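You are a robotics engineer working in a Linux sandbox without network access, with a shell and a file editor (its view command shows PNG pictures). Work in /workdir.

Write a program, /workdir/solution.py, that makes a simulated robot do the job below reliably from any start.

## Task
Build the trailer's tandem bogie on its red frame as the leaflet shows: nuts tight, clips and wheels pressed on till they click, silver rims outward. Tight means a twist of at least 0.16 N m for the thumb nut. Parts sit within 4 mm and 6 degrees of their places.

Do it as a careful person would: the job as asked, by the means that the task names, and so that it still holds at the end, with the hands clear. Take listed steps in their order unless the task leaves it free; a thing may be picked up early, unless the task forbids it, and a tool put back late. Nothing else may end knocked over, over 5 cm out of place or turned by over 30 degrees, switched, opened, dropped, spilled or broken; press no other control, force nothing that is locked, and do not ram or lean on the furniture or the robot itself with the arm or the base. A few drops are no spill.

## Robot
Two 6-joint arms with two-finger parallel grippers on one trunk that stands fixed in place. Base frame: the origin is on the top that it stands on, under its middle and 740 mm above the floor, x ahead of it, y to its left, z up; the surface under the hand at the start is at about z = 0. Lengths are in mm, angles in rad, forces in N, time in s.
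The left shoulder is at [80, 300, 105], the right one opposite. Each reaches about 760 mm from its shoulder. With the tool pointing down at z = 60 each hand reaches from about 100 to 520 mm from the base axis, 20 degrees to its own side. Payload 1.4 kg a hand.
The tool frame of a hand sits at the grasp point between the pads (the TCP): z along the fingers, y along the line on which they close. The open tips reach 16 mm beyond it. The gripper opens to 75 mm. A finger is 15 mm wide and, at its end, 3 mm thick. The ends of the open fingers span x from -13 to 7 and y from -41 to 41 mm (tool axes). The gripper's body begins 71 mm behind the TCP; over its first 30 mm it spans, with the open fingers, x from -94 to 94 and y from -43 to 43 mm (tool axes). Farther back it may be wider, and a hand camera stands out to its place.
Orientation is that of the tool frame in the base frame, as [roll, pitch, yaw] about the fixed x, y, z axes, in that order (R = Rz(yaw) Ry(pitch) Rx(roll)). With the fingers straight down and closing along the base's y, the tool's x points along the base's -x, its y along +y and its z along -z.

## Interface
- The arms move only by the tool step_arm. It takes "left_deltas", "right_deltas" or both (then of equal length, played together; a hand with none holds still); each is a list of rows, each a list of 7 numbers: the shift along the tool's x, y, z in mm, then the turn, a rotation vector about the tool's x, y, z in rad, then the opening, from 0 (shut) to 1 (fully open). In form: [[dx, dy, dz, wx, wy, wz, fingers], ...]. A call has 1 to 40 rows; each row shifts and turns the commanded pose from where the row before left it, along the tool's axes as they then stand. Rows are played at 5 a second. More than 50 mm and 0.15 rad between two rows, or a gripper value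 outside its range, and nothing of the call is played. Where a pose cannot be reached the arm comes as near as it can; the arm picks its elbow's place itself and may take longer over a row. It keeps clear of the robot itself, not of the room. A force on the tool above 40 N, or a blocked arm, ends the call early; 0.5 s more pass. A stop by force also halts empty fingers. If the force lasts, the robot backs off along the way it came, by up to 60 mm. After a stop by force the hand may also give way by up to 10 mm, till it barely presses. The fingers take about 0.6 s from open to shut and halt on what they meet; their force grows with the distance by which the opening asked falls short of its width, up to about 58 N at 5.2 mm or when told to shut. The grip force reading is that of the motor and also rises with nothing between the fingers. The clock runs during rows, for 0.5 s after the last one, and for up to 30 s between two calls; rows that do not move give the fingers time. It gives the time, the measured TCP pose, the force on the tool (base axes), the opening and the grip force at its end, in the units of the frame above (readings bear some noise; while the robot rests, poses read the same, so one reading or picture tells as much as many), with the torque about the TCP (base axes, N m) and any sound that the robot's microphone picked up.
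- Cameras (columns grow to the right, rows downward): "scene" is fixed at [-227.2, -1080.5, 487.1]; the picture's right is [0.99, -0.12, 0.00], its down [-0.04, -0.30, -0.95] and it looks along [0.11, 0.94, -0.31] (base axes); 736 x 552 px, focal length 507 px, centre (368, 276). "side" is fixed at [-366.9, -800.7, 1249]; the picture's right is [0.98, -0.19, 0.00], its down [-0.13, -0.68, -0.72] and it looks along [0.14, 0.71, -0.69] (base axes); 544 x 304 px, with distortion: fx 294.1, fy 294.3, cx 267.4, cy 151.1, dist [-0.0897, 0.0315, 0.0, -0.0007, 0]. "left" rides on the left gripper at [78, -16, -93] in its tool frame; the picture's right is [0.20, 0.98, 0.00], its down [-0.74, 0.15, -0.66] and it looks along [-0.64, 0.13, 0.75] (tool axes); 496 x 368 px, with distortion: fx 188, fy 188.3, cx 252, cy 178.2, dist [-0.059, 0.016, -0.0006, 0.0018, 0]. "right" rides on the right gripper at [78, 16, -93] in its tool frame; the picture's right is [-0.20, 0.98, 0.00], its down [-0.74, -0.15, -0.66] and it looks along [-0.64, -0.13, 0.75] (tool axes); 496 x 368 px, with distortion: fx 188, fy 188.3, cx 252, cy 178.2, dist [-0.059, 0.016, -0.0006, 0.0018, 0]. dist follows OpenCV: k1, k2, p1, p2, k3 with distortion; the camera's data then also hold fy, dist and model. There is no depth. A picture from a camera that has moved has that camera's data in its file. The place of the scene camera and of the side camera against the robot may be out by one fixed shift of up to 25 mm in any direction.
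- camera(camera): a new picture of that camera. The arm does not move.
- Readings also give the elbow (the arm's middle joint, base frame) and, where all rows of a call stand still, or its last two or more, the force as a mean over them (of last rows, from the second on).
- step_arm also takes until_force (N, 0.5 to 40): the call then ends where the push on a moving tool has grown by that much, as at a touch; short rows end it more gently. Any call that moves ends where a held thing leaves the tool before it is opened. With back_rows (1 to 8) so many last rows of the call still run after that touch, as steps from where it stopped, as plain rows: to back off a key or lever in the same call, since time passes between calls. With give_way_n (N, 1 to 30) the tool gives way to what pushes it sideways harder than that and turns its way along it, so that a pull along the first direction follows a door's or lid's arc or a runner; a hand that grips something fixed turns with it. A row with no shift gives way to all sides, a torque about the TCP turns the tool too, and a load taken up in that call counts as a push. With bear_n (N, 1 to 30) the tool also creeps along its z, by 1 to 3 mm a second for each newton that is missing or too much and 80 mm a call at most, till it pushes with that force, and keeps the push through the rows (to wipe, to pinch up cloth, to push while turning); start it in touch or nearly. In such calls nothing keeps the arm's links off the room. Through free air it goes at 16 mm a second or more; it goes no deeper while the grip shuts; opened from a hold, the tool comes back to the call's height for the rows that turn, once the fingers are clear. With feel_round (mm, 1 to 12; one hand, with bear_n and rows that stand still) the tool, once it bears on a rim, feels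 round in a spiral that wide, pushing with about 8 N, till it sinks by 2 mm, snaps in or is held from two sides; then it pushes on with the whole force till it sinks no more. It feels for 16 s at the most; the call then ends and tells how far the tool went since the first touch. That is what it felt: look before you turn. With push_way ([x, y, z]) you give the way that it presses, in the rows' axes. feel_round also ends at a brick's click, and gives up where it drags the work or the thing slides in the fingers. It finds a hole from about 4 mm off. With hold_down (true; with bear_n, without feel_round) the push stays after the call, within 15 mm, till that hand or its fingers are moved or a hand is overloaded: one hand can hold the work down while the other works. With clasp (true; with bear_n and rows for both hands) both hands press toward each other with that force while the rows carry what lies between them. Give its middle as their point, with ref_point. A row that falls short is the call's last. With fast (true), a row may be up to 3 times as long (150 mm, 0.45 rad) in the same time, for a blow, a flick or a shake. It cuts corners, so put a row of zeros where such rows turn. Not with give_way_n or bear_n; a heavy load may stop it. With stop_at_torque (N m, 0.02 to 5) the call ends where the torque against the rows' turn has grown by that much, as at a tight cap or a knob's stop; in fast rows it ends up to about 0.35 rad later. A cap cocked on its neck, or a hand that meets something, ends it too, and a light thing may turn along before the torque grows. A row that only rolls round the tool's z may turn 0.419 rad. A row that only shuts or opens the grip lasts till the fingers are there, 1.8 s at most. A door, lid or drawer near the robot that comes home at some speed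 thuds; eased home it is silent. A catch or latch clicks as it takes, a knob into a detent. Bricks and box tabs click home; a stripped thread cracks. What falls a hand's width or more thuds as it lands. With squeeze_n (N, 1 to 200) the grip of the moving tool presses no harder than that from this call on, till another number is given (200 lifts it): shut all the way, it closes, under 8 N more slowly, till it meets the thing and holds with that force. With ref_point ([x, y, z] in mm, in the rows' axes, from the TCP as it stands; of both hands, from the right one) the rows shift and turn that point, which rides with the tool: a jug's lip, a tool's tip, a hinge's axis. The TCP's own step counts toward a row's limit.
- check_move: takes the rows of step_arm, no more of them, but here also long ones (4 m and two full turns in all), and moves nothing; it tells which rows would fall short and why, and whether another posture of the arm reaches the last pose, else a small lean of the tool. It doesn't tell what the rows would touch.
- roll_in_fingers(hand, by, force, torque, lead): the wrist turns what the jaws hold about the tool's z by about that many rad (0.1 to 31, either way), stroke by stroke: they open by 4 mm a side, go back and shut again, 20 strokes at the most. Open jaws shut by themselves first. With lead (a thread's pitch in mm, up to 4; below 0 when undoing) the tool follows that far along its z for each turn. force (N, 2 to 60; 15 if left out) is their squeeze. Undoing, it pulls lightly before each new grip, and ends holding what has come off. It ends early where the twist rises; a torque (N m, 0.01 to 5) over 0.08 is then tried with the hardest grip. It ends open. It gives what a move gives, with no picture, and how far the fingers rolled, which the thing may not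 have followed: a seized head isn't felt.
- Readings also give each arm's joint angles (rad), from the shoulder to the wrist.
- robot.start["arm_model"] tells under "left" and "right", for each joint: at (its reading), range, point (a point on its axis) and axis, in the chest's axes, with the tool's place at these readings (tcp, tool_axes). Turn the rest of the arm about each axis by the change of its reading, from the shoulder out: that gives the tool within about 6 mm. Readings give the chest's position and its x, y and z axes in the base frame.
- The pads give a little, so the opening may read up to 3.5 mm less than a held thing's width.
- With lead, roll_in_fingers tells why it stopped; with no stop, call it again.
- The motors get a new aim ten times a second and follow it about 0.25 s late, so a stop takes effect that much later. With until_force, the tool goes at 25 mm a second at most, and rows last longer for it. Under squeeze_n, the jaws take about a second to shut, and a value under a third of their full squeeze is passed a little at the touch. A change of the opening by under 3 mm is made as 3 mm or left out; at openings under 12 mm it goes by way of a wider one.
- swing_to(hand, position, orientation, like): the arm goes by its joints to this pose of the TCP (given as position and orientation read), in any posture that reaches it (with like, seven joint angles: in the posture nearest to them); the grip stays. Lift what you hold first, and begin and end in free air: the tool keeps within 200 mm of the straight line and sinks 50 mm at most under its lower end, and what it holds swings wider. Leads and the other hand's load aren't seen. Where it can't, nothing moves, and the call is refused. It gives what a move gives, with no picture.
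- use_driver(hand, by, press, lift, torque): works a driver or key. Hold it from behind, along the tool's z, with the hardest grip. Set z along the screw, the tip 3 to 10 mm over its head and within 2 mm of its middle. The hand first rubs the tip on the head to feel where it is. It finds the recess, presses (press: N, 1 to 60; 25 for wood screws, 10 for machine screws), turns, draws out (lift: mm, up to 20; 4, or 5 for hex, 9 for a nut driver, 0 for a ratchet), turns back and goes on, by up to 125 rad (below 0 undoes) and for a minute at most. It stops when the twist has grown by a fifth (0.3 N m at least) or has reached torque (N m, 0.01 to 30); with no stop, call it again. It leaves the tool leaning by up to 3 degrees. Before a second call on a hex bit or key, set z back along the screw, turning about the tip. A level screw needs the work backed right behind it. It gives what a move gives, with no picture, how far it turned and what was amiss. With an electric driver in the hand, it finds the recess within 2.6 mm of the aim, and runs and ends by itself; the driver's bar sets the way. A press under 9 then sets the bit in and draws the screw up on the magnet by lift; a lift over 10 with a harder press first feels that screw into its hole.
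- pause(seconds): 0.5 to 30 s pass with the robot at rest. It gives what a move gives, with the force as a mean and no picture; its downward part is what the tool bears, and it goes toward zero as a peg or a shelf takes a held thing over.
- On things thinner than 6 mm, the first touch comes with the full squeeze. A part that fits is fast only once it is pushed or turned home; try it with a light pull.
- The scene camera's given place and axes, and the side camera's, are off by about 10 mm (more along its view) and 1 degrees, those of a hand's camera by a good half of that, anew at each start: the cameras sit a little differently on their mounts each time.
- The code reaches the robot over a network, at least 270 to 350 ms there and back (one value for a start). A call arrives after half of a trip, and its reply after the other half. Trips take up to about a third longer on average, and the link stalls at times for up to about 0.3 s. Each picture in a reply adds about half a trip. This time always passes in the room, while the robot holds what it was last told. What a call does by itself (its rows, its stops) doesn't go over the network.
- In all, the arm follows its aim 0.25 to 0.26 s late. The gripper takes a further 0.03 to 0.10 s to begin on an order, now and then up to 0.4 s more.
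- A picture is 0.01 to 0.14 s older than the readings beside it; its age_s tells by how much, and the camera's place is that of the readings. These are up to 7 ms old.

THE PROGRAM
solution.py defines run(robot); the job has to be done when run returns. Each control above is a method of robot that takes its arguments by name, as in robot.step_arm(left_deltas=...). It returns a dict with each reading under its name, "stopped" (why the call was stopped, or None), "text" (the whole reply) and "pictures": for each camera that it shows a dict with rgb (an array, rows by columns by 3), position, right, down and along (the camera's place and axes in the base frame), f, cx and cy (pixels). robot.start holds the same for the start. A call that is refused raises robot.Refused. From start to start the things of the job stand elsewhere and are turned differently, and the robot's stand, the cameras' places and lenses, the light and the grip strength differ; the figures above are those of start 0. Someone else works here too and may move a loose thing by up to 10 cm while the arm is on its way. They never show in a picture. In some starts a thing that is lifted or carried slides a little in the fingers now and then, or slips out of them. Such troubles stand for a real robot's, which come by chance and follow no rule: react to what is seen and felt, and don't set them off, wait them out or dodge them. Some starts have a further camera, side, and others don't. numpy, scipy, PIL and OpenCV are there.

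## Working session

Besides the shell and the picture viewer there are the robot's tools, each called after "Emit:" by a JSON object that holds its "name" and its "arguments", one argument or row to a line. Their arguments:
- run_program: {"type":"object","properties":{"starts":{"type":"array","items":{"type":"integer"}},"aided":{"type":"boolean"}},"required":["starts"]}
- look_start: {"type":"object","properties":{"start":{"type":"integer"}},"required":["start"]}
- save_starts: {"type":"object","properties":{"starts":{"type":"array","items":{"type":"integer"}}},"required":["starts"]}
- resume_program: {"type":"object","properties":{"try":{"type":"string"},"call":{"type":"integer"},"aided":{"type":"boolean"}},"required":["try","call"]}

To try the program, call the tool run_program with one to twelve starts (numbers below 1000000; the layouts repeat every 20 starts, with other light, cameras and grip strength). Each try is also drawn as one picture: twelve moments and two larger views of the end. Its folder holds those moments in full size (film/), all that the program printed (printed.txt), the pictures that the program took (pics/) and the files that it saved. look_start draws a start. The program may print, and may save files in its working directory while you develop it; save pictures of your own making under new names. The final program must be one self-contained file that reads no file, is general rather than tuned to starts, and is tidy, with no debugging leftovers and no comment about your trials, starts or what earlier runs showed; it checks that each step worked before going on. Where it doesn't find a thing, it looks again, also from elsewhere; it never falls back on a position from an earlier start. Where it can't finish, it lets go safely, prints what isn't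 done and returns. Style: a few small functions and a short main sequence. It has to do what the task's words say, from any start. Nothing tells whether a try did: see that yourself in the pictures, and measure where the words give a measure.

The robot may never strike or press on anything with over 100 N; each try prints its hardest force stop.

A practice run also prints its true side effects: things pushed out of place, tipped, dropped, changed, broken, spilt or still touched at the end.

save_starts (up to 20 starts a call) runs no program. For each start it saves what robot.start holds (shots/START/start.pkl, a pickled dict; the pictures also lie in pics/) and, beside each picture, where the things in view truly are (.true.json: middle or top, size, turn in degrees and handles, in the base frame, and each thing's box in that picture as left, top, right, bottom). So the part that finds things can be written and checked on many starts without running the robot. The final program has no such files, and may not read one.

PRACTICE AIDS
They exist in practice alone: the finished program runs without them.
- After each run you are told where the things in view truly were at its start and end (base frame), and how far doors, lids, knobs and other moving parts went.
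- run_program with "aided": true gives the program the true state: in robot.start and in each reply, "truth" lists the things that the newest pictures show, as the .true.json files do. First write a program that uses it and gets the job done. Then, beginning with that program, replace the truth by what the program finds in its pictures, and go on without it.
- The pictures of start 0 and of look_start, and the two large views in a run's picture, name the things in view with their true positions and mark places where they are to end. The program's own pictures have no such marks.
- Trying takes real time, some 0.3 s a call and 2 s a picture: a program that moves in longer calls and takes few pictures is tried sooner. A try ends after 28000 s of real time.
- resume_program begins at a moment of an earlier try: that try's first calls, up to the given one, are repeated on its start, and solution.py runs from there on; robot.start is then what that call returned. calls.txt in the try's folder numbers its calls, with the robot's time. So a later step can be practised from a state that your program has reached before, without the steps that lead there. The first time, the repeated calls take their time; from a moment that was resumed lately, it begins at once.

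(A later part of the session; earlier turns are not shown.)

```bash
cd /workdir; cat src/i_planning.py
```

```text
# ---------------------------------------------------------------- choosing grips

DOWN = turn(Y, np.pi)
RELAY, HOPELESS = 12, 60
Grip = namedtuple("Grip", "width mounts slant")
STROKE_STEP = 7.5 * DEG
TOPPLES = {-2: 3, -1: .7, 0: 0, 1: .7, 2: 3}


def hand_costs(bench, arm, room, tools, widths, play):
    """What it costs to grip or let go at a row of tool poses, and the poses, raised where the fingers need it."""
    cost, tools = arm.strain(tools), tools.copy()
    for other, T in bench.shunned:
        alike = (length(place(tools) - place(T)) < 25) & ((tools[:, :3, :3] * T[:3, :3]).sum((1, 2)) > 2.93)
        cost += 8 * (alike & (other is arm))
    k = np.isfinite(cost)
    lift, crowding = room.crowding(tools[k], np.broadcast_to(widths, cost.shape)[k])
    cost[k] += np.where(lift <= play, crowding + lift / 3, np.inf)
    tools[k, 2, 3] += lift
    return cost, tools


def grip_costs(bench, arm, room, kind, poses, grips, widths, usable, play):
    """For each pose of a part and each grip: the cost and the tool pose of the best way that its symmetry allows."""
    tools = poses[:, None, None, None] @ kind.symmetries[:, None, None] @ grips
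    cost = np.full(tools.shape[:-2], np.inf)
    k = usable & (tools[..., 2, 2] < -.35) & (abs(tools[..., 2, 1]) < .72)
    cost[k], tools[k] = hand_costs(bench, arm, room, tools[k], np.broadcast_to(widths[:, None], k.shape)[k], play)
    cost += 25 * tools[..., 2, 1] ** 2
    best = cost.argmin(1)[:, None]
    return np.take_along_axis(cost, best, 1)[:, 0], np.take_along_axis(tools, best[..., None, None], 1)[:, 0]


def seat_costs(bench, arm, room, kind, seats, grips, widths, usable):
    """The same for mounting a part, which has to come to its seat from the right side."""
    poses = bench.frame @ kind.seats[seats]
    cost, tools = grip_costs(bench, arm, room, kind, poses, grips, widths, usable, kind.play[1] - 2)
    for k, pose in enumerate(poses):
        away = shift(entry(kind, pose))
        cost[k] += arm.strain(away @ tools[k], 10) * (1 if kind is CLIP else .5)
        cost[k] += (2 - above(room.near, apply(away @ pose, kind.shape.skin(400)[0])).min()).clip(0) * 2
    return cost, tools


def entry(kind, seat):
    """From a seat to where a part begins its way onto it."""
    return kind.entry * (seat[:3, 2] if kind is WHEEL else Z)


def free_spots(taken, radius):
    """Bare places on the table, well apart, the roomiest and most central first."""
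    gaps = cv2.distanceTransform((taken == 0).astype(np.uint8), cv2.DIST_L2, 5)
    points = box(np.arange(130, 480, 10), np.arange(-360, 361, 10), [0])
    gap = gaps[tuple((points[:, :2] - MAP_CORNER).astype(int).T)]
    order = np.argsort(length(points - 270 * X) / 2 - gap.clip(0, radius + 30) * 3)
    spots = []
    for point in points[order][gap[order] > 25]:
        if len(spots) < 10 and all(length(point - other) > 65 for other in spots):
            spots.append(point)
    return spots


class Plan:
    """What each grip on a part of some kind still costs on its way to each free seat, if need be by way of the table."""

    def __init__(self, bench, kind):
        self.bench, self.kind, self.seats = bench, kind, bench.free_seats(kind)
        self.stops = np.zeros((0, 4, 4))
        room, mounting = bench.room(*bench.loose(kind)), kind.usable & (np.arange(len(kind.grips)) < 2)[:, None]
        self.onward = np.stack([seat_costs(bench, arm, room, kind, self.seats, kind.grips, kind.widths, mounting)[0]
                                for arm in bench.arms], 1)

    def pick_costs(self, arm, room, poses):
        kind = self.kind
        return grip_costs(self.bench, arm, room, kind, poses, kind.grips, kind.widths, kind.usable, kind.play[0])

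    def add_stops(self):
        """Allows for setting the part down, and gripping it anew."""
        kind, room, stops, risks = self.kind, self.bench.room(), [], []
        seats = self.bench.frame @ kind.seats[self.seats]
        taken = np.maximum(room.wide, widened(stamp([(kind.shape, shift(entry(kind, T)) @ T) for T in seats]), 25))
        for spot, (k, rest) in itertools.product(free_spots(taken, kind.shape.radius), enumerate(kind.rests)):
            flat = kind.round and abs(rest[2, 2]) > .9
            poses = lying(*spot[:2], np.arange(0, 360, 360 if flat else 20) * DEG) @ levelled(kind, rest)
            poses = poses[(above(taken, apply(poses, kind.shape.skin(400)[0]) * [1, 1, 0]) == 0).all(1)]
            stops.append(poses)
            risks += [RELAY + (0 if k == 0 else 20 if kind.round else 4)] * len(poses)
        if risks:
            picks = np.stack([np.concatenate([self.pick_costs(arm, room, poses)[0] for poses in stops if len(poses)])
                              for arm in self.bench.arms], 1)
            drops = np.min([np.roll(picks, k, -1) + cost for k, cost in self.topples().items()], 0)
            for _ in range(3):
                self.values = (picks + self.onward[:, None]).min((2, 3, 4)) + risks
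                self.onward = np.minimum(self.onward, (drops + self.values[..., None, None, None]).min(1))
            self.stops = np.concatenate(stops)

    def topples(self):
        """By how many steps of approach a part may be let go aslant, and at what cost."""
        return {0: 0} if self.kind in (WHEEL, AXLE) else TOPPLES


def choose_pick(bench, kind):
    """The part, arm, tool pose and grip of the best next pick."""
    plan, parts = Plan(bench, kind), bench.loose(kind)
    picks = [[plan.pick_costs(arm, bench.room(part), part.pose[None]) for arm in bench.arms] for part in parts]
    costs = np.array([[cost[0] + (arm is not bench.busy) * .3 for (cost, _), arm in zip(row, bench.arms)] for row in picks])
    entries = np.array([place(T) + entry(kind, T) for T in bench.frame @ kind.seats[plan.seats]])
    near = np.array([length(entries - place(part.pose)) < 2.6 * kind.shape.radius for part in parts])
    blocked = 6 * (near.sum(0) - near)
    for widen in (plan.add_stops, None):
        totals = (costs[:, None] + plan.onward).clip(0, HOPELESS)
        best = totals.min((2, 3, 4))
        p, s = min(zip(*linear_sum_assignment(best)), key=lambda pair: best[pair] + blocked[pair])
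        if best[p, s] < RELAY + 5 or not widen:
            break
        widen()
    log("choose", kind.name, best.round(1).tolist(), "stops", len(plan.stops))  #D
    parts[p].bound = plan.seats[s]
    if best[p, s] == HOPELESS:
        return parts[p], *choose_slanted_pick(bench, parts[p])
    a, g, k = np.unravel_index(totals[p, s].argmin(), totals.shape[2:])
    return parts[p], bench.arms[a], picks[p][a][1][0, g, k], Grip(kind.widths[g], g < 2, 0)


def choose_slanted_pick(bench, part):
    """For a part that offers no proper grip, one aslant that will do to lay it down elsewhere."""
    kind, room, options = part.kind, bench.room(part), []
    for arm, slant in itertools.product(bench.arms, np.array([-45, -30, -15, 15, 30, 45]) * DEG):
        grips = kind.grips @ shift(PAD) @ turn(X, slant) @ shift(-PAD)
        cost, tools = grip_costs(bench, arm, room, kind, part.pose[None], grips, kind.widths + 5, kind.usable, 5)
        k = np.unravel_index(cost.argmin(), cost.shape)
        options.append((cost[k] + 5 * abs(slant) + k[1] // 2 * 2, arm, tools[k], Grip(kind.widths[k[1]] + 5, False, slant)))
    cost, *best = min(options, key=lambda option: option[0])
    log("slanted", round(cost, 1), best[2])  #D
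    if cost > 60:
        raise Trouble(f"no grip on the {kind.name}")
    return best


def choose_drop(bench, arm):
    """Where the held part goes: its seat and the tool pose there, or None and a tool pose over the table."""
    part, grip, width = arm.part, inv(arm.held), np.array([arm.grasp.width])
    kind, room = part.kind, bench.room()
    direct, tool = seat_costs(bench, arm, room, kind, [part.bound], grip[None, None], width, arm.grasp.mounts)
    if direct.item() < RELAY + 5:
        return part.bound, tool[0, 0, 0]
    plan = Plan(bench, kind)
    plan.add_stops()
    if len(plan.stops):
        steps, extra = np.array(list(plan.topples().items())).T
        grips = grip @ shift(PAD) @ turn(Y, steps * 2 * np.pi / APPROACHES) @ shift(-PAD)
        cost, tools = grip_costs(bench, arm, room, kind, plan.stops, grips[None], width, True, 8)
        cost = cost[:, 0] + extra + plan.values[plan.seats.index(part.bound), :, None].clip(0, HOPELESS)
        n, k = np.unravel_index(cost.argmin(), cost.shape)
        log("drop", round(direct.item(), 1), round(cost[n, k], 1), show(plan.stops[n]), steps[k])  #D
        if cost[n, k] < direct.item():
            return None, tools[n, 0, k]
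    if np.isinf(direct.item()):
        raise Trouble(f"no place for the {kind.name}")
    return part.bound, tool[0, 0, 0]


def viewpoint(bench, arm, point, radius, wanted, earlier):
    """A tool pose from which the camera sees a point well: from about a wanted side, and not as before."""
    room = bench.room()
    yaw, tilt, gap = box(np.arange(0, 360, 15) * DEG, np.arange(-30, 46, 15) * DEG, (0, 25, 60)).T
    tools = shift(point) @ turn(Z, yaw) @ DOWN @ turn(Y, tilt) @ shift(-np.outer(gap + 45 + .6 * radius, Z) - 10 * X)
    cost, tools = hand_costs(bench, arm, room, shift(-12 * Z) @ tools, WIDEST - CLEARANCE, 0)
    tools = shift(12 * Z) @ tools
    sights = unit(place(tools @ arm.mount) - point)
    rays = point + sights[:, None] * np.arange(radius + 10, 150, 5)[:, None]
    cost = cost + gap / 25 - 8 * sights @ wanted + 5 * (above(room.known, rays) < 0).any(1)
    for view in earlier:
        cost += 8 * ramp(sights @ unit(place(view.pose) - point), .7, 1)
    if np.isinf(cost.min()):
        raise Trouble("no view of it")
    return tools[cost.argmin()]


def choose_stroke(bench, nut):
    """The arm and the tool poses for the longest easy clockwise stroke on a nut."""
    room, options = bench.room(nut), []
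    for arm, tilt in itertools.product(bench.arms, np.arange(-40, 41, 10) * DEG):
        tools = shift(place(nut.pose)) @ turn(Z, -np.arange(96) * STROKE_STEP) @ DOWN @ turn(Y, tilt) @ shift(-PAD)
        cost, _ = hand_costs(bench, arm, room, tools, NUT.widths[0], 0)
        good = (cost[1:] < 6.5) & (cost[:-1] < 6.5) & (abs(np.diff(arm.joints(tools), axis=0)).max(1) < .5)
        for first in range(48):
            steps = min(np.argmin(np.r_[good[first:], False]), 28)
            merit = np.log(steps + 1e-3) * 3 - cost[first:first + steps + 1].mean() - 4 * abs(tilt) - .3 * (arm is not bench.busy)
            options.append((merit, steps, arm, tools[first:first + steps + 1]))
    _, steps, arm, tools = max(options, key=lambda option: option[0])
    log("stroke", arm.side, steps, round(_, 1), show(tools[0]))  #D
    if steps < 3:
        raise Trouble("no room to turn the nut")
    return arm, tools


def cheapest(bench, room, tools, width, extra):
    """The best arm and tool pose of several, the pose given from the frame."""
    costs = np.array([hand_costs(bench, arm, room, tools, width, 0)[0] + extra + (arm is not bench.busy) for arm in bench.arms])
    a, k = np.unravel_index(costs.argmin(), costs.shape)
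    log("cheapest", bench.arms[a].side, round(costs.min(), 1), show(tools[k]))  #D
    if np.isinf(costs.min()):
        raise Trouble("no room for the hand")
    return bench.arms[a], inv(bench.frame) @ tools[k]


def choose_press(bench, clip):
    """The arm and tool pose that have the shut fingertips over a clip, and the soft wrist right above them."""
    yaw, tilt = box(np.arange(0, 360, 15) * DEG, np.arange(-29, -4, 4) * DEG).T
    tools = shift(place(clip.pose) + 12 * Z) @ turn(Z, yaw) @ DOWN @ turn(Y, tilt) @ shift(-TIP)
    return cheapest(bench, bench.room(clip), tools, 0, 25 * abs(tilt + 13 * DEG))


def choose_pinch(bench, wheel):
    """The arm and tool pose that have one finger outside a wheel and the other behind the spring, beside the axle."""
    flip, tilt, aside = box((0, np.pi), np.arange(-50, 51, 5) * DEG, (13.2, 15, 17)).T
    middle = wheel.pose @ shift(-15.5 * Z) @ turn(X, np.pi / 2) @ turn(Z, flip)
    tools = middle @ turn(Y, tilt) @ shift(-np.outer(aside, X) - 9 * Z)
    return cheapest(bench, bench.room(), tools, WIDEST - CLEARANCE, aside / 2 + 3 * abs(tilt))


def choose_site(bench):
    """A pose of the frame near its own that leaves the wheels a free way on to the axles; None if its own does."""
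    moves = box(np.arange(-44, 45, 4), np.arange(-44, 45, 4), np.arange(-10, 11, 5) * DEG)
    moves = moves[(abs(length(moves[:, :2]) - 30) < 15) | ~moves.any(1)]
    sites = nudge(bench.frame, moves @ np.eye(6)[[0, 1, 5]]).astype(np.float32)
    ways = [shift(k * entry(WHEEL, T)) @ T for T in WHEEL.seats for k in (0, .5, 1)]
    wheels = apply(sites, np.concatenate([apply(T, WHEEL.shape.skin(400)[0]) for T in ways]))
    plate = apply(sites, box(np.linspace(-55, 55, 23), np.linspace(-125, 125, 51), [0]))
    others = np.maximum(bench.terrain, stamp(bench.things()[1:]))
    cost = length(moves[:, :2]) / 50 + 4 * abs(moves[:, 2]) + 3.2 * moves.any(1)
    for margin, toll in (0, 4), (4, 2), (9, 1):
        cost += toll * ramp(-above(widened(bench.terrain, margin), wheels).min(1), -2, 4)
        cost += toll * ramp((above(widened(others, margin), plate) < 0).sum(1), 0, 4)
    log("site", round(cost[~moves.any(1)][0], 1), round(cost.min(), 1), moves[cost.argmin()] / [1, 1, DEG])  #D
    return sites[cost.argmin()].astype(float) if moves[cost.argmin()].any() else None


def choose_hold(bench, site):
    """The arm and tool pose that grip the frame's middle cross member, and can take it to a site."""
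    flip, tilt, aside = box((0, np.pi), np.arange(-45, 21, 5) * DEG, np.arange(-12, 13, 4)).T
    grips = turn(Z, flip) @ DOWN @ shift(np.outer(aside, X) - 18 * Z) @ turn(Y, tilt) @ shift(-PAD)
    extra = np.min([arm.strain(site @ grips) for arm in bench.arms], 0) + abs(aside) / 8
    return cheapest(bench, bench.room(), bench.frame @ grips, 14, extra)
```

```bash
cd /workdir; cat src/j_steps.py
```

```text
# ---------------------------------------------------------------- looking, picking, mounting

def look_round(bench, arm, point, radius, sides):
    """Pictures of a place from about these sides."""
    bench.use(arm)
    views = []
    for side in sides:
        tool = viewpoint(bench, arm, point, radius, unit(Z + side), views)
        with shunning(bench, arm, tool):
            arm.travel(bench.room(), tool, None if arm.part else WIDEST)
        views.append(arm.look())
    return views


@contextmanager
def shunning(bench, arm, tool):
    """Keeps the arm away, from now on, from a pose at which a step goes wrong."""
    try:
        yield
    except Trouble:
        bench.shunned.append((arm, tool))
        raise


def nearest_arm(bench, point):
    return min(bench.arms, key=lambda arm: length(place(arm.base) - point))


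def lose(bench, part):
    """Gives up what was known of a part's place."""
    bench.parts.remove(part)
    bench.last_seen = place(part.pose) * [1, 1, 0]
    for arm in bench.arms:
        arm.part = None if arm.part is part else arm.part
    raise Trouble(f"the {part.kind.name} isn't where it was")


def search(bench, kind):
    """Looks for a missing part: round where it was last seen, or else over the whole table."""
    point, bench.last_seen = bench.last_seen, None
    if point is not None:
        views = look_round(bench, nearest_arm(bench, point), point, 140, (.5 * Y, -.5 * Y, -.5 * X, .5 * X))
    else:
        views = []
        for arm in bench.arms:
            bench.use(arm)
            for q in mirrored(arm, SURVEY + RNG.uniform(-4, 4, SURVEY.shape) * [1, 0, 0, 0, 0, 1] * DEG):
                with suppress(Trouble):
                    arm.travel(bench.room(), arm.tool(q), 0)
                views.append(arm.look())
    bench.search(kind, views)
    bench.forget([(kind.shape, part.pose) for part in bench.loose(kind)])
    log("searched", kind.name, [(show(part.pose), round(part.quality, 2)) for part in bench.loose(kind)])  #D
    if point is None and not bench.loose(kind):
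        bench.mistaken = []


def inspect(bench, arm, part):
    """Takes a part's pose from close by."""
    kind, point = part.kind, place(part.pose)
    side = unit(part.pose[:3, :3] @ kind.across * [1, 1, 0] + .01 * Y) * (1.3 if kind is WHEEL else .8)
    views, screens = look_round(bench, arm, point, kind.shape.radius, (side, -side)), bench.near(point, part)
    found = polish(examine(kind, point, views, screens, 6 + kind.shape.radius / 8, [part.pose]), views, screens)
    log("inspect", kind.name, arm.side, show(found.pose), round(found.quality, 2), place(found.pose) - point)  #D
    if not distinct([found], bench.things(part), .42):
        bench.mistaken.append((WASHER.shape, part.pose))
        lose(bench, part)
    part.pose = found.pose @ FLIP if kind is WHEEL and found.pose[:3, 2] @ part.pose[:3, 2] < 0 else found.pose
    if kind is WHEEL:
        turn_silver_up(part, views, screens)
        if part.silver < .4:
            turn_silver_up(part, look_round(bench, arm, point, 90, (3 * side, -3 * side)), screens)
    part.quality = 1
    part.seen_by.append(arm)


def presence(shape, T, view, screens, doubt):
    """Fits a pose in one picture; returns it with how well edges and paints agree."""
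    T, share, _ = refine([(shape, view)], T, doubt, reaches=(4, 3, 2, 2), screens=screens)
    return T, share ** .6 * max(likeness(shape, T[None], [view])[0], 0) ** .4


def pick(bench, arm, part, tool, grasp):
    """Grips a loose part."""
    kind, grip, screens = part.kind, inv(part.pose) @ tool, bench.near(place(part.pose), part)
    hover = shift(max(apply(part.pose, kind.shape.corners)[:, 2].max() + 28 - tool[2, 3], 25) * Z) @ tool
    arm.travel(bench.room(), hover, grasp.width + CLEARANCE)
    arm.settle(hover, 2)
    for view in views_of(place(part.pose), [arm.look()], screens, 1):
        doubt = doubts((1.5, 1.5, .6), (.5, .5, .1 if kind.round and abs(part.pose[2, 2]) > .9 else 2))
        T, quality = presence(kind.shape, part.pose, view, screens, doubt)
        log("hover", kind.name, round(quality, 2), difference(T, part.pose)[:3], difference(T, part.pose)[3:] / DEG, show(tool))  #D
        if quality < .3:
            raise Trouble(f"the {kind.name} has moved")
        part.pose, tool = T, T @ grip
    left = arm.creep(tool, -Z, 7)
    if left > kind.play[0]:
        raise Trouble("the fingers met something")
    arm.settle(shift(max(left, 0) * Z) @ tool, 1.2, 3)
    planned = inv(grip @ shift(PAD) @ turn(X, -grasp.slant) @ shift(-PAD))
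    held = nudge(planned, difference(inv(arm.pose) @ part.pose, inv(grip)) * [1, 0, 1, 0, 1, 0])
    arm.grip(0)
    log("gripped", round(left, 1), arm.opening, difference(held, planned)[:3])  #D
    if not grasp.width - (9 if grasp.slant else 4) < arm.opening < grasp.width + 1.5:
        if kind is AXLE and grasp.width < arm.opening < 15:
            part.pose, part.seen_by = part.pose @ turn(Z, 30 * DEG), [arm]
        arm.grip(grasp.width + CLEARANCE)
        raise Trouble(f"the grip on the {kind.name} is wrong")
    arm.part, arm.held, arm.grasp = part, held, grasp


def fetch(bench, kind):
    """Picks up the next part of a kind; returns the arm that holds it."""
    if not bench.loose(kind):
        search(bench, kind)
    while bench.loose(kind):
        part, arm, tool, grasp = choose_pick(bench, kind)
        if arm in part.seen_by:
            bench.use(arm)
            part.seen_by = []
            with shunning(bench, arm, tool):
                pick(bench, arm, part, tool, grasp)
            return arm
        inspect(bench, arm, part)
    raise Trouble(f"no {kind.name} is to be seen")


def seek_frame(bench, arm):
    """Takes the frame's pose anew, from several sides."""
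    views = look_round(bench, arm, place(bench.frame), 170, (.5 * Y, -.5 * Y, -.5 * X))
    bogie, rough = bench.bogie(), find_frame(views)
    starts = [bench.frame, rough if rough[:3, 0] @ bench.frame[:3, 0] > 0 else rough @ turn(Z, np.pi)]
    starts += [climb(bogie, T, views, doubts((8, 8, 2), (2, 2, 4))) for T in starts]
    fits = [refine([(bogie, view) for view in views], T, doubts((9, 9, .5), (.2, .2, 4)), lying(*T[:2, 3], heading(T[:, 0])),
                   (7, 5, 4, 3, 2, 2), load_of(arm)) for T in starts]
    T, share, _ = max(fits, key=lambda fit: fit[1])
    log("sought", [round(fit[1], 2) for fit in fits], difference(T, bench.frame)[:3], difference(T, bench.frame)[3:] / DEG)  #D
    if share > .35:
        bench.frame_sought = bench.step
        bench.move_frame(T)


def load_of(arm):
    return [(arm.part.kind.shape, arm.pose @ arm.held)] if arm.part else []


def locate_frame(bench, arm, view):
    """The frame's pose as this picture has it; where that is in doubt, the frame is sought anew."""
    sightings, doubt = [(bench.bogie(), view)], doubts((3, 3, 1.2), (.3, .3, 1.5))
    screens = load_of(arm) + [(p.kind.shape, p.pose) for p in bench.parts if not p.checked and p is not arm.part
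                              and length(place(p.pose) - place(bench.frame)) < 230]
    T, share, _ = refine(sightings, bench.frame, doubt, None, (6, 4, 3, 2), screens)
    if share < .62:
        starts = [T, *nudge(bench.frame, box((-6, 0, 6), (-6, 0, 6)) @ np.eye(6)[:2])]
        T, share = best_fit(sightings, starts, doubt, bench.frame, screens, .006)
    move = difference(T, bench.frame) * [1, 1, 0, 0, 0, 1]
    log("frame", round(share, 2), difference(T, bench.frame)[:3], difference(T, bench.frame)[3:] / DEG)  #D
    if share < .43 + .17 * ramp(length(move / doubts(1, .5)), 4, 8) and bench.step > bench.frame_sought + 1:
        seek_frame(bench, arm)
        raise Trouble("the frame may have moved")
    bench.move_frame(nudge(bench.frame, move * .7 * ramp(share, .5, .65)))
    return T if share > .4 else bench.frame


def reach_in(bench, arm, grip, opening, play=4):
    """Lowers the hand to a tool pose that is given from the frame; returns the frame's pose as the hand sees it."""
    bench.use(arm)
    over = shift(max(88 - grip[2, 3], 24) * Z)
    with shunning(bench, arm, bench.frame @ grip):
        arm.travel(bench.room(), over @ bench.frame @ grip, opening)
        frame = locate_frame(bench, arm, arm.look())
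        arm.settle(over @ frame @ grip)
        if arm.creep(frame @ grip, -Z, 5) > play:
            raise Trouble("the fingers met something")
    return frame


def make_room(bench):
    """Drags the bare frame a little way, if the wheels would have no room where it stands."""
    site = choose_site(bench)
    if site is not None:
        arm, grip = choose_hold(bench, site)
        reach_in(bench, arm, grip, 28)
        arm.grip(0)
        grip = inv(bench.frame) @ arm.pose
        left = arm.creep(site @ grip, unit(place(site @ grip) - place(arm.pose)), 8)
        arm.relax()
        T = arm.pose @ inv(grip)
        log("dragged", round(left, 1), arm.opening, arm.force, difference(T, site)[:3], difference(T, site)[3:] / DEG)  #D
        bench.move_frame(lying(*T[:2, 3], heading(T[:, 0])))
        arm.grip(28)
        seek_frame(bench, arm)


def measure_load(arm, view):
    """Takes from a picture how the part sits in the fingers."""
    shape, own, near = arm.part.kind.shape, copy(view), np.arange(-6, 7, 3)
    own.pose = arm.mount
    starts = [climb(shape, arm.held, [own], doubts((3, .2, 2), (.1, 7, .1))), *shift(box(near, [0], near)) @ arm.held]
    toll = .012 if shape is WHEEL.shape else .02
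    T, share = best_fit([(shape, own)], starts, doubts((3, .3, 3), (.5, 3, .5)), arm.held, toll=toll)
    log("load", round(share, 2), difference(T, arm.held)[:3], difference(T, arm.held)[3:] / DEG, arm.opening)  #D
    arm.held = T


def check_load(bench, arm):
    """Notices when the part has left the fingers."""
    if arm.part and arm.opening < 4:
        arm.part.pose = arm.pose @ arm.held
        lose(bench, arm.part)


def let_go(bench, arm):
    part, arm.part = arm.part, None
    arm.relax()
    part.pose = arm.pose @ arm.held
    arm.grip(arm.grasp.width + CLEARANCE)
    return part


def set_down(bench, arm, tool):
    """Lays the held part on the table, to be gripped anew."""
    kind, hover = arm.part.kind, shift(25 * Z) @ tool
    arm.travel(bench.room(), hover)
    check_load(bench, arm)
    measure_load(arm, arm.look())
    arm.settle(hover, 2)
    lowest = min(bottom(kind.shape, tool @ arm.held), apply(tool, finger_points(arm.grasp.width + CLEARANCE))[:, 2].min())
    arm.creep(shift(-(lowest + 1) * Z) @ tool, -Z, 4)
    part = let_go(bench, arm)
    arm.rise(bench.room())
    part.pose = levelled(kind, part.pose)


def line_up(bench, arm, goal, away):
    """Holds the part off its goal on the frame, by pictures of both; returns the tool pose for the goal."""
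    tool = bench.frame @ goal @ inv(arm.held)
    for _ in range(3):
        arm.settle(shift(away) @ tool, 1.5)
        check_load(bench, arm)
        view = arm.look()
        measure_load(arm, view)
        tool, before = locate_frame(bench, arm, view) @ goal @ inv(arm.held), tool
        if length(place(tool) - place(before)) < 4:
            break
    return tool


def lead_in(bench, arm, seat, tool):
    """Brings the held part on to its seat as far as it goes without force, feeling for the way if need be."""
    kind, goal = arm.part.kind, inv(bench.frame) @ tool @ arm.held
    raised = length(place(goal) - place(kind.seats[seat]))
    out, reach = unit(entry(kind, bench.frame @ goal)), kind.entry - raised
    arm.travel(bench.room(), shift(out * reach) @ tool)
    for offsets in (0, 2.2, -2.2), (0, 4.4, -4.4, 2j, -2j), (0, 3 + 2j, 3 - 2j, -3 + 2j, -3 - 2j, 6.6, -6.6):
        tool, back = line_up(bench, arm, goal, out * reach), reach
        across = unit(np.cross(place(tool @ arm.held) - place(tool @ arm.mount), out))
        for offset in offsets:
            aimed = shift(offset.real * np.cross(out, across) + offset.imag * across) @ tool
            arm.settle(shift(out * back) @ aimed)
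            left = arm.creep(aimed, -out, 3)
            log("led in", kind.name, seat, offset, round(left + raised, 1), difference(arm.pose, aimed)[:3], arm.force, show(tool))  #D
            if left + raised < kind.play[1]:
                return
            arm.relax()
            back = min(left + 6, reach)
            caught = arm.creep(shift(out * back) @ aimed, out, 3) > 3
            if caught:
                log("caught")  #D
                return
        arm.creep(shift(out * reach) @ tool, out, 6)
    arm.grasp = arm.grasp._replace(mounts=False)
    raise Trouble(f"the {kind.name} doesn't go on")


def deliver(bench, arm):
    """Takes the held part to its seat, or to a stop on the way."""
    seat, tool = choose_drop(bench, arm)
    with shunning(bench, arm, tool):
        if seat is None:
            return set_down(bench, arm, tool)
        arm.sounds = ""
        lead_in(bench, arm, seat, tool)
    part = let_go(bench, arm)
    part.seat, part.tries, part.fast = seat, 0, "snap" in arm.sounds
    bench.move_frame(bench.frame)


# ---------------------------------------------------------------- fastening and checking

def meets_twist(arm, path, torque):
    """Turns the hand along a path; returns whether a twist of that much stopped it."""
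    try:
        arm.follow(path, stop_at_torque=torque)
    except Trouble as trouble:
        if "torque" not in str(trouble):
            raise
        return True
    return False


def screw(bench, nut):
    """Turns a nut down its stud, stroke by stroke, and at last slowly with a hard grip; returns whether it is tight."""
    arm, tools = choose_stroke(bench, nut)
    grips, down, wide = inv(bench.frame) @ shift(2 * Z) @ tools, False, NUT.widths[0] + CLEARANCE
    for stroke in range(8 * 48 // len(tools) + 2):
        if stroke % 4 == 0:
            tools = reach_in(bench, arm, grips[0], wide) @ grips
        path = arm.solved(tools)
        arm.settle(tools[0], 1.2, 3)
        arm.grip(0, 200 if down else 20)
        if arm.opening < 18:
            arm.grip(wide)
            return False
        slowly = np.linspace(path[:-1], path[1:], 4, axis=1)[:6, 1:].reshape(-1, 6)
        opening, start = arm.opening, arm.pose  #D
        stopped = meets_twist(arm, slowly, .3) if down else meets_twist(arm, path[1:], .15)
        log("stroke", down, stopped, round(length(untwist(inv(start) @ arm.pose)[3:]) / DEG), opening, arm.opening, arm.torque, arm.force, difference(arm.pose @ shift(PAD), start @ shift(PAD))[:3])  #D
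        arm.relax()
        arm.grip(wide)
        if down and stopped:
            return True
        down = stopped
        arm.follow(path[length(path - arm.q).argmin()::-1])
    return False


def press(bench, clip):
    """Presses a clip home with the shut fingertips, harder and harder; returns whether it clicked."""
    arm, grip = choose_press(bench, clip)
    arm.sounds = ""
    tool = reach_in(bench, arm, shift(-5 * Z) @ grip, 0, 10) @ shift(-5 * Z) @ grip
    for force in (22, 28, 33, 37):
        if "snap" not in arm.sounds:
            log("press", force, difference(arm.pose @ shift(TIP), tool @ shift(TIP))[:3], arm.force)  #D
            with suppress(Trouble):
                arm.press(-force * Z, TIP)
    log("pressed", difference(arm.pose @ shift(TIP), tool @ shift(TIP))[:3], arm.sounds)  #D
    return "snap" in arm.sounds


def pinch(bench, wheel):
    """Presses a wheel home between the fingers, against the spring; returns whether it clicked."""
    arm, grip = choose_pinch(bench, wheel)
    arm.sounds = ""
    reach_in(bench, arm, grip, WIDEST)
    for squeeze in (25, 25, 35, 35, 45, 45, 200, 200):
        if "snap" not in arm.sounds:
            arm.grip(0, squeeze)
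            log("pinched", squeeze, arm.opening, arm.sounds)  #D
    arm.grip(WIDEST)
    return "snap" in arm.sounds


FASTENINGS = {NUT: screw, CLIP: press, WHEEL: pinch}


def check_seated(bench, part, slack):
    """Looks whether a part sits within some slack of its seat, in doubt from two more sides; if not, it is loose."""
    arm, kind, point = bench.busy, part.kind, place(part.pose)
    arm.rise(bench.room())
    for side in (None, .7 * bench.frame[:3, 0], -.7 * bench.frame[:3, 0]):
        view = arm.look() if side is None else look_round(bench, arm, point, kind.shape.radius, [side])[0]
        seat = locate_frame(bench, arm, view) @ kind.seats[part.seat]
        for expected in shift(np.outer(np.arange(0, slack + 1, 3), unit(entry(kind, seat)))) @ seat:
            T, quality = presence(kind.shape, expected, view, bench.near(point, part), doubts(1.5, 1.5))
            log("SEATED", kind.name, part.seat, round(quality, 2), difference(T, seat)[:3], difference(T, seat)[3:] / DEG)  #D
            if quality > .36 and length(difference(T, expected) / doubts((5, 5, 3.5), 6)) < 1:
                return
    if not part.fast:
        part.seat = None
        raise Trouble(f"the {kind.name} isn't on its seat")


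def secure(bench, part):
    """Fastens a part that has been put on, if its kind needs that, and checks it."""
    fasten = FASTENINGS.get(part.kind)
    if fasten and not part.fast and part.tries < 3:
        if part.tries:
            check_seated(bench, part, 6)
        part.fast, part.tries = fasten(bench, part), part.tries + 1
        if not part.fast:
            raise Trouble(f"the {part.kind.name} isn't fast")
    check_seated(bench, part, 0)
    part.checked = True


# ---------------------------------------------------------------- the job

def advance(bench, kind):
    """Takes the next step with the parts of a kind."""
    for part in bench.parts:
        if part.seat is not None and not part.checked:
            return secure(bench, part)
    deliver(bench, bench.busy if bench.busy and bench.busy.part else fetch(bench, kind))


def attempt(bench, step, *arguments):
    """Takes a step, and brings the arm clear if it goes wrong; returns whether it worked."""
    bench.step += 1
    checkpoint(bench, (bench.unfinished() or [WHEEL])[0])  #D
    try:
        step(bench, *arguments)
        return True
    except Trouble as trouble:
        log("TROUBLE", trouble)  #D
    if arm := bench.busy:
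        with suppress(Trouble):
            arm.relax()
            check_load(bench, arm)
        with suppress(Trouble):
            if not arm.part and arm.fingers < arm.opening - 2:
                arm.grip(arm.opening + CLEARANCE)
            arm.rise(bench.room())
    troubled()  #D
    return False


def withdraw(bench):
    """Lays down what is still held, and parks the arms."""
    arm = bench.busy
    if arm and arm.part:
        arm.grasp = arm.grasp._replace(mounts=False)
        deliver(bench, arm)
    bench.use(None)


def run(robot):
    bench = Bench(robot)
    any(attempt(bench, make_room) for _ in range(3))
    while bench.unfinished() and bench.step < 110:
        attempt(bench, advance, bench.unfinished()[0])
    any(attempt(bench, withdraw) for _ in range(5))
    undone = bench.unfinished() + [part.kind for part in bench.parts if part.kind in FASTENINGS and not part.fast]
    print("Not done: " + ", ".join(kind.name + "s" for kind in KINDS if kind in undone) if undone else "The bogie is built.")
```

```bash
cd /workdir; cat src/a_geometry.py src/f_heights.py
```

```text
"""Builds the trailer's tandem bogie: springs, washers, thumb nuts, axles, clips, wheels.

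Both hand cameras survey the table and calibrate the arms on the red frame. Every part is
found by fitting its shape to pictures, gripped in a way that both its pick and its seat allow
(by way of a free spot on the table if need be), put on, and checked in a picture.
Lengths are in mm, angles in rad; a pose is a 4 x 4 matrix, and most functions take stacks.
"""
import itertools
from collections import namedtuple
from contextlib import contextmanager, suppress
from copy import copy
from functools import cache

import cv2
import numpy as np
from scipy.ndimage import gaussian_filter1d
from scipy.optimize import least_squares, linear_sum_assignment
from scipy.spatial import ConvexHull
from scipy.spatial.transform import Rotation

RNG = np.random.default_rng(0)
DEG = np.pi / 180
X, Y, Z = np.eye(3)


# ---------------------------------------------------------------- poses and kinematics

def shift(p):
    p = np.asarray(p, float)
    T = np.zeros(p.shape[:-1] + (4, 4)) + np.eye(4)
    T[..., :3, 3] = p
    return T


def twist(x):
    """The pose of a shift and a rotation vector, given as six numbers."""
    x = np.asarray(x, float)
    T = shift(x[..., :3])
    T[..., :3, :3] = Rotation.from_rotvec(x[..., 3:].reshape(-1, 3)).as_matrix().reshape(x.shape[:-1] + (3, 3))
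    return T


def untwist(T):
    w = Rotation.from_matrix(T[..., :3, :3].reshape(-1, 3, 3)).as_rotvec()
    return np.concatenate([T[..., :3, 3], w.reshape(T.shape[:-2] + (3,))], -1)


def turn(axis, angle):
    """The turn about X, Y or Z."""
    k = int(np.argmax(axis))
    i, j = (k + 1) % 3, (k + 2) % 3
    T = np.zeros(np.shape(angle) + (4, 4)) + np.eye(4)
    T[..., i, i] = T[..., j, j] = np.cos(angle)
    T[..., j, i] = np.sin(angle)
    T[..., i, j] = -T[..., j, i]
    return T


def inv(T):
    out = np.zeros(T.shape) + np.eye(4)
    out[..., :3, :3] = T[..., :3, :3].swapaxes(-1, -2)
    out[..., :3, 3:] = -out[..., :3, :3] @ T[..., :3, 3:]
    return out


def apply(T, points):
    return np.asarray(points, T.dtype) @ T[..., :3, :3].swapaxes(-1, -2) + T[..., None, :3, 3]


def place(T):
    return T[..., :3, 3]


def lying(x, y, yaw, z=0):
    return shift(np.stack(np.broadcast_arrays(x, y, z), -1)) @ turn(Z, yaw)


def heading(v):
    return np.arctan2(v[1], v[0])


def nudge(T, x):
    """A pose shifted, and turned about its own origin, by six numbers in the outer frame's axes."""
    return shift(place(T)) @ twist(x) @ shift(-place(T)) @ T


def difference(A, B):
    """The nudge that takes the pose B to A."""
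    return np.concatenate([place(A) - place(B), untwist(A @ inv(B))[..., 3:]], -1)


def doubts(shifts, degrees):
    """The sizes of a nudge's six numbers."""
    return np.r_[np.broadcast_to(shifts, 3), np.broadcast_to(degrees, 3) * DEG]


def length(v):
    return np.linalg.norm(v, axis=-1)


def unit(v):
    return v / (length(v)[..., None] + 1e-12)


def to_segment(points, a, b):
    along = (((points - a) * (b - a)).sum(-1) / ((b - a) ** 2).sum(-1)).clip(0, 1)
    return length(points - a - along[..., None] * (b - a))


JOINT_AXES = Z, Y, Y, Y, X, Z
LINKS = shift([[0, 0, 0], [20, 0, 0], [0, 0, 264], [-60, 0, 245], [0, 0, 74], [0, 0, 0]])
TOOL = shift([44, 0, 166.3])
LOWER = np.array([-2.5, -1.536, .4, -1.536, -1.536, -2.059])
UPPER = np.array([2.5, 2.059, 3.054, 1.536, 1.536, 2.059])


def chain(q):
    """The poses of the six joints and of the tool, from the shoulder."""
    poses = [np.eye(4)]
    for k, axis in enumerate(JOINT_AXES):
        poses.append(poses[-1] @ LINKS[k] @ turn(axis, q[..., k]))
    return poses[1:] + [poses[-1] @ TOOL]


def forward(q):
    return chain(q)[-1]


def inverse(T):
    """The joint angles for a tool pose given from the shoulder; beyond their limits where it is out of reach."""
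    wrist = place(T @ inv(TOOL))
    pan = np.arctan2(wrist[..., 1], wrist[..., 0])
    M = turn(Z, -pan) @ T
    roll, pitch = -np.arcsin(np.clip(M[..., 1, 2], -1, 1)), np.arctan2(M[..., 0, 2], M[..., 2, 2]) % (2 * np.pi)
    M = turn(X, -roll) @ turn(Y, -pitch) @ M
    out, up = length(wrist[..., :2]) - 20 - 74 * np.sin(pitch), wrist[..., 2] - 74 * np.cos(pitch)
    upper, fore = 264, np.hypot(60, 245)
    cosine = (out ** 2 + up ** 2 - upper ** 2 - fore ** 2) / (2 * upper * fore)
    bend = np.arccos(np.clip(cosine, -1, 1))
    lift = np.arctan2(out, up) - np.arctan2(fore * np.sin(bend), upper + fore * np.cos(bend))
    elbow = bend + np.arctan2(60, 245)
    return np.stack([pan, lift, elbow, pitch - lift - elbow, roll, np.arctan2(M[..., 1, 0], M[..., 0, 0])], -1)


def leeway(q):
    """How far the joints are from their nearest limit; negative where out of reach."""
    return np.minimum(q - LOWER, UPPER - q).min(-1)
# ---------------------------------------------------------------- what stands in the way

MAP_CORNER, MAP_SIZE = np.array([-200, -720]), (1000, 1440)
LEVELS = np.array([0, 6, 12, 20, 28, 40, 55, 75, 100, 130, 170, 255], np.uint8)
BOARD = 10
CLEARANCE = 14


def carve(views):
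    """A map of heights by the millimetre: the lowest level through which the views see wood, or a board's."""
    ground = np.dstack([np.moveaxis(np.mgrid[2:MAP_SIZE[0]:4, 2:MAP_SIZE[1]:4], 0, -1) + MAP_CORNER,
                        np.zeros(np.array(MAP_SIZE) // 4)]).astype(np.float32)
    votes, voters = np.zeros((2,) + LEVELS.shape + ground.shape[:2])
    votes[-1], tan = 2, 0
    for view in views:
        wood = cv2.erode(view.tan, np.ones((3, 3))).ravel()
        for k in np.flatnonzero(LEVELS < place(view.pose)[2] - 40):
            seen = apply((inv(view.pose) @ shift(LEVELS[k] * Z)).astype(np.float32), ground)
            cells = view.cells(seen)
            near = view.clear.ravel()[cells] & (seen[..., 2] > 20) & ((seen ** 2).sum(-1) < 520 ** 2)
            voters[k] += near
            votes[k] += near & (wood[cells] > 0)
            tan = tan + wood[cells] * near * float(k == 1)
    tan = (tan / votes[1].clip(1)).astype(np.uint8)
    boards = (cv2.medianBlur(tan, 3) > cv2.medianBlur(np.maximum(tan, 85), 51) + 18.) * np.uint8(BOARD)
    boards = cv2.morphologyEx(boards, cv2.MORPH_OPEN, np.ones((7, 7)))
    heights = np.maximum(LEVELS[(votes >= np.maximum(2, .4 * voters)).argmax(0)], boards)
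    return cv2.resize(cv2.medianBlur(heights, 3), MAP_SIZE[::-1], interpolation=cv2.INTER_NEAREST)


def open_up(heights):
    """What shows no wood left of the table is the floor; at the back it is the leaflet, which leans away."""
    bare = (heights[100 - MAP_CORNER[0]:600 - MAP_CORNER[0]] == 0).mean(0) > .5
    heights[:, np.flatnonzero(bare).max(initial=1100) - 12:] = 0
    back = heights[470 - MAP_CORNER[0]:, -340 - MAP_CORNER[1]:340 - MAP_CORNER[1]]
    tall = cv2.morphologyEx((back > 90).astype(np.uint8), cv2.MORPH_CLOSE, np.ones((5, 61)))
    depth = np.maximum.accumulate(cv2.morphologyEx(tall, cv2.MORPH_OPEN, np.ones((5, 61)))).cumsum(0)
    back[depth > 0] = (8 + 2.1 * depth[depth > 0]).clip(0, 255)


def stamp(things):
    """The map of the heights of (shape, pose) pairs."""
    heights = np.zeros(MAP_SIZE, np.uint8)
    solids = [apply(T, hull.points) for shape, T in things for hull in shape.hulls]
    for corners in sorted(solids, key=lambda corners: corners[:, 2].max()):
        rim = cv2.convexHull(((corners[:, :2] - MAP_CORNER)[:, ::-1] * 16).astype(np.int32))
        cv2.fillConvexPoly(heights, rim, round(np.clip(corners[:, 2].max(), 1, 255)), shift=4)
    return heights


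def widened(heights, by):
    return cv2.dilate(heights, np.ones((2 * by + 1,) * 2))


def above(heights, points):
    """How far each point lies above a map."""
    i, j = np.moveaxis((points[..., :2] + (.5 - MAP_CORNER).astype(points.dtype)).astype(np.int32), -1, 0)
    return points[..., 2] - heights[i.clip(0, MAP_SIZE[0] - 1), j.clip(0, MAP_SIZE[1] - 1)]


class Room:
    """The heights of the known things, and of everything with a small and with a wide margin."""

    def __init__(self, terrain, things):
        self.known = stamp(things)
        self.near = widened(np.maximum(terrain, self.known), 2)
        self.wide = widened(self.near, 10)

    def crowding(self, tools, opening):
        """By how much the fingers must stay above these tool poses, and what the closeness of things costs."""
        tools = tools.astype(np.float32)
        fingers = apply(tools, np.concatenate([finger_points(opening), finger_points(opening + CLEARANCE)], -2))
        lift = (1 - above(self.known, fingers)).max(-1).clip(0)
        close = (-above(self.near, fingers).min(-1) - lift).clip(0)
        body = apply(tools, BODY_POINTS)
        tight = (12 - above(self.wide, body).min(-1) - lift).clip(0)
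        return lift, np.where(above(self.known, body).min(-1) + lift > 3, close / 2.5 + tight / 4, np.inf)
```

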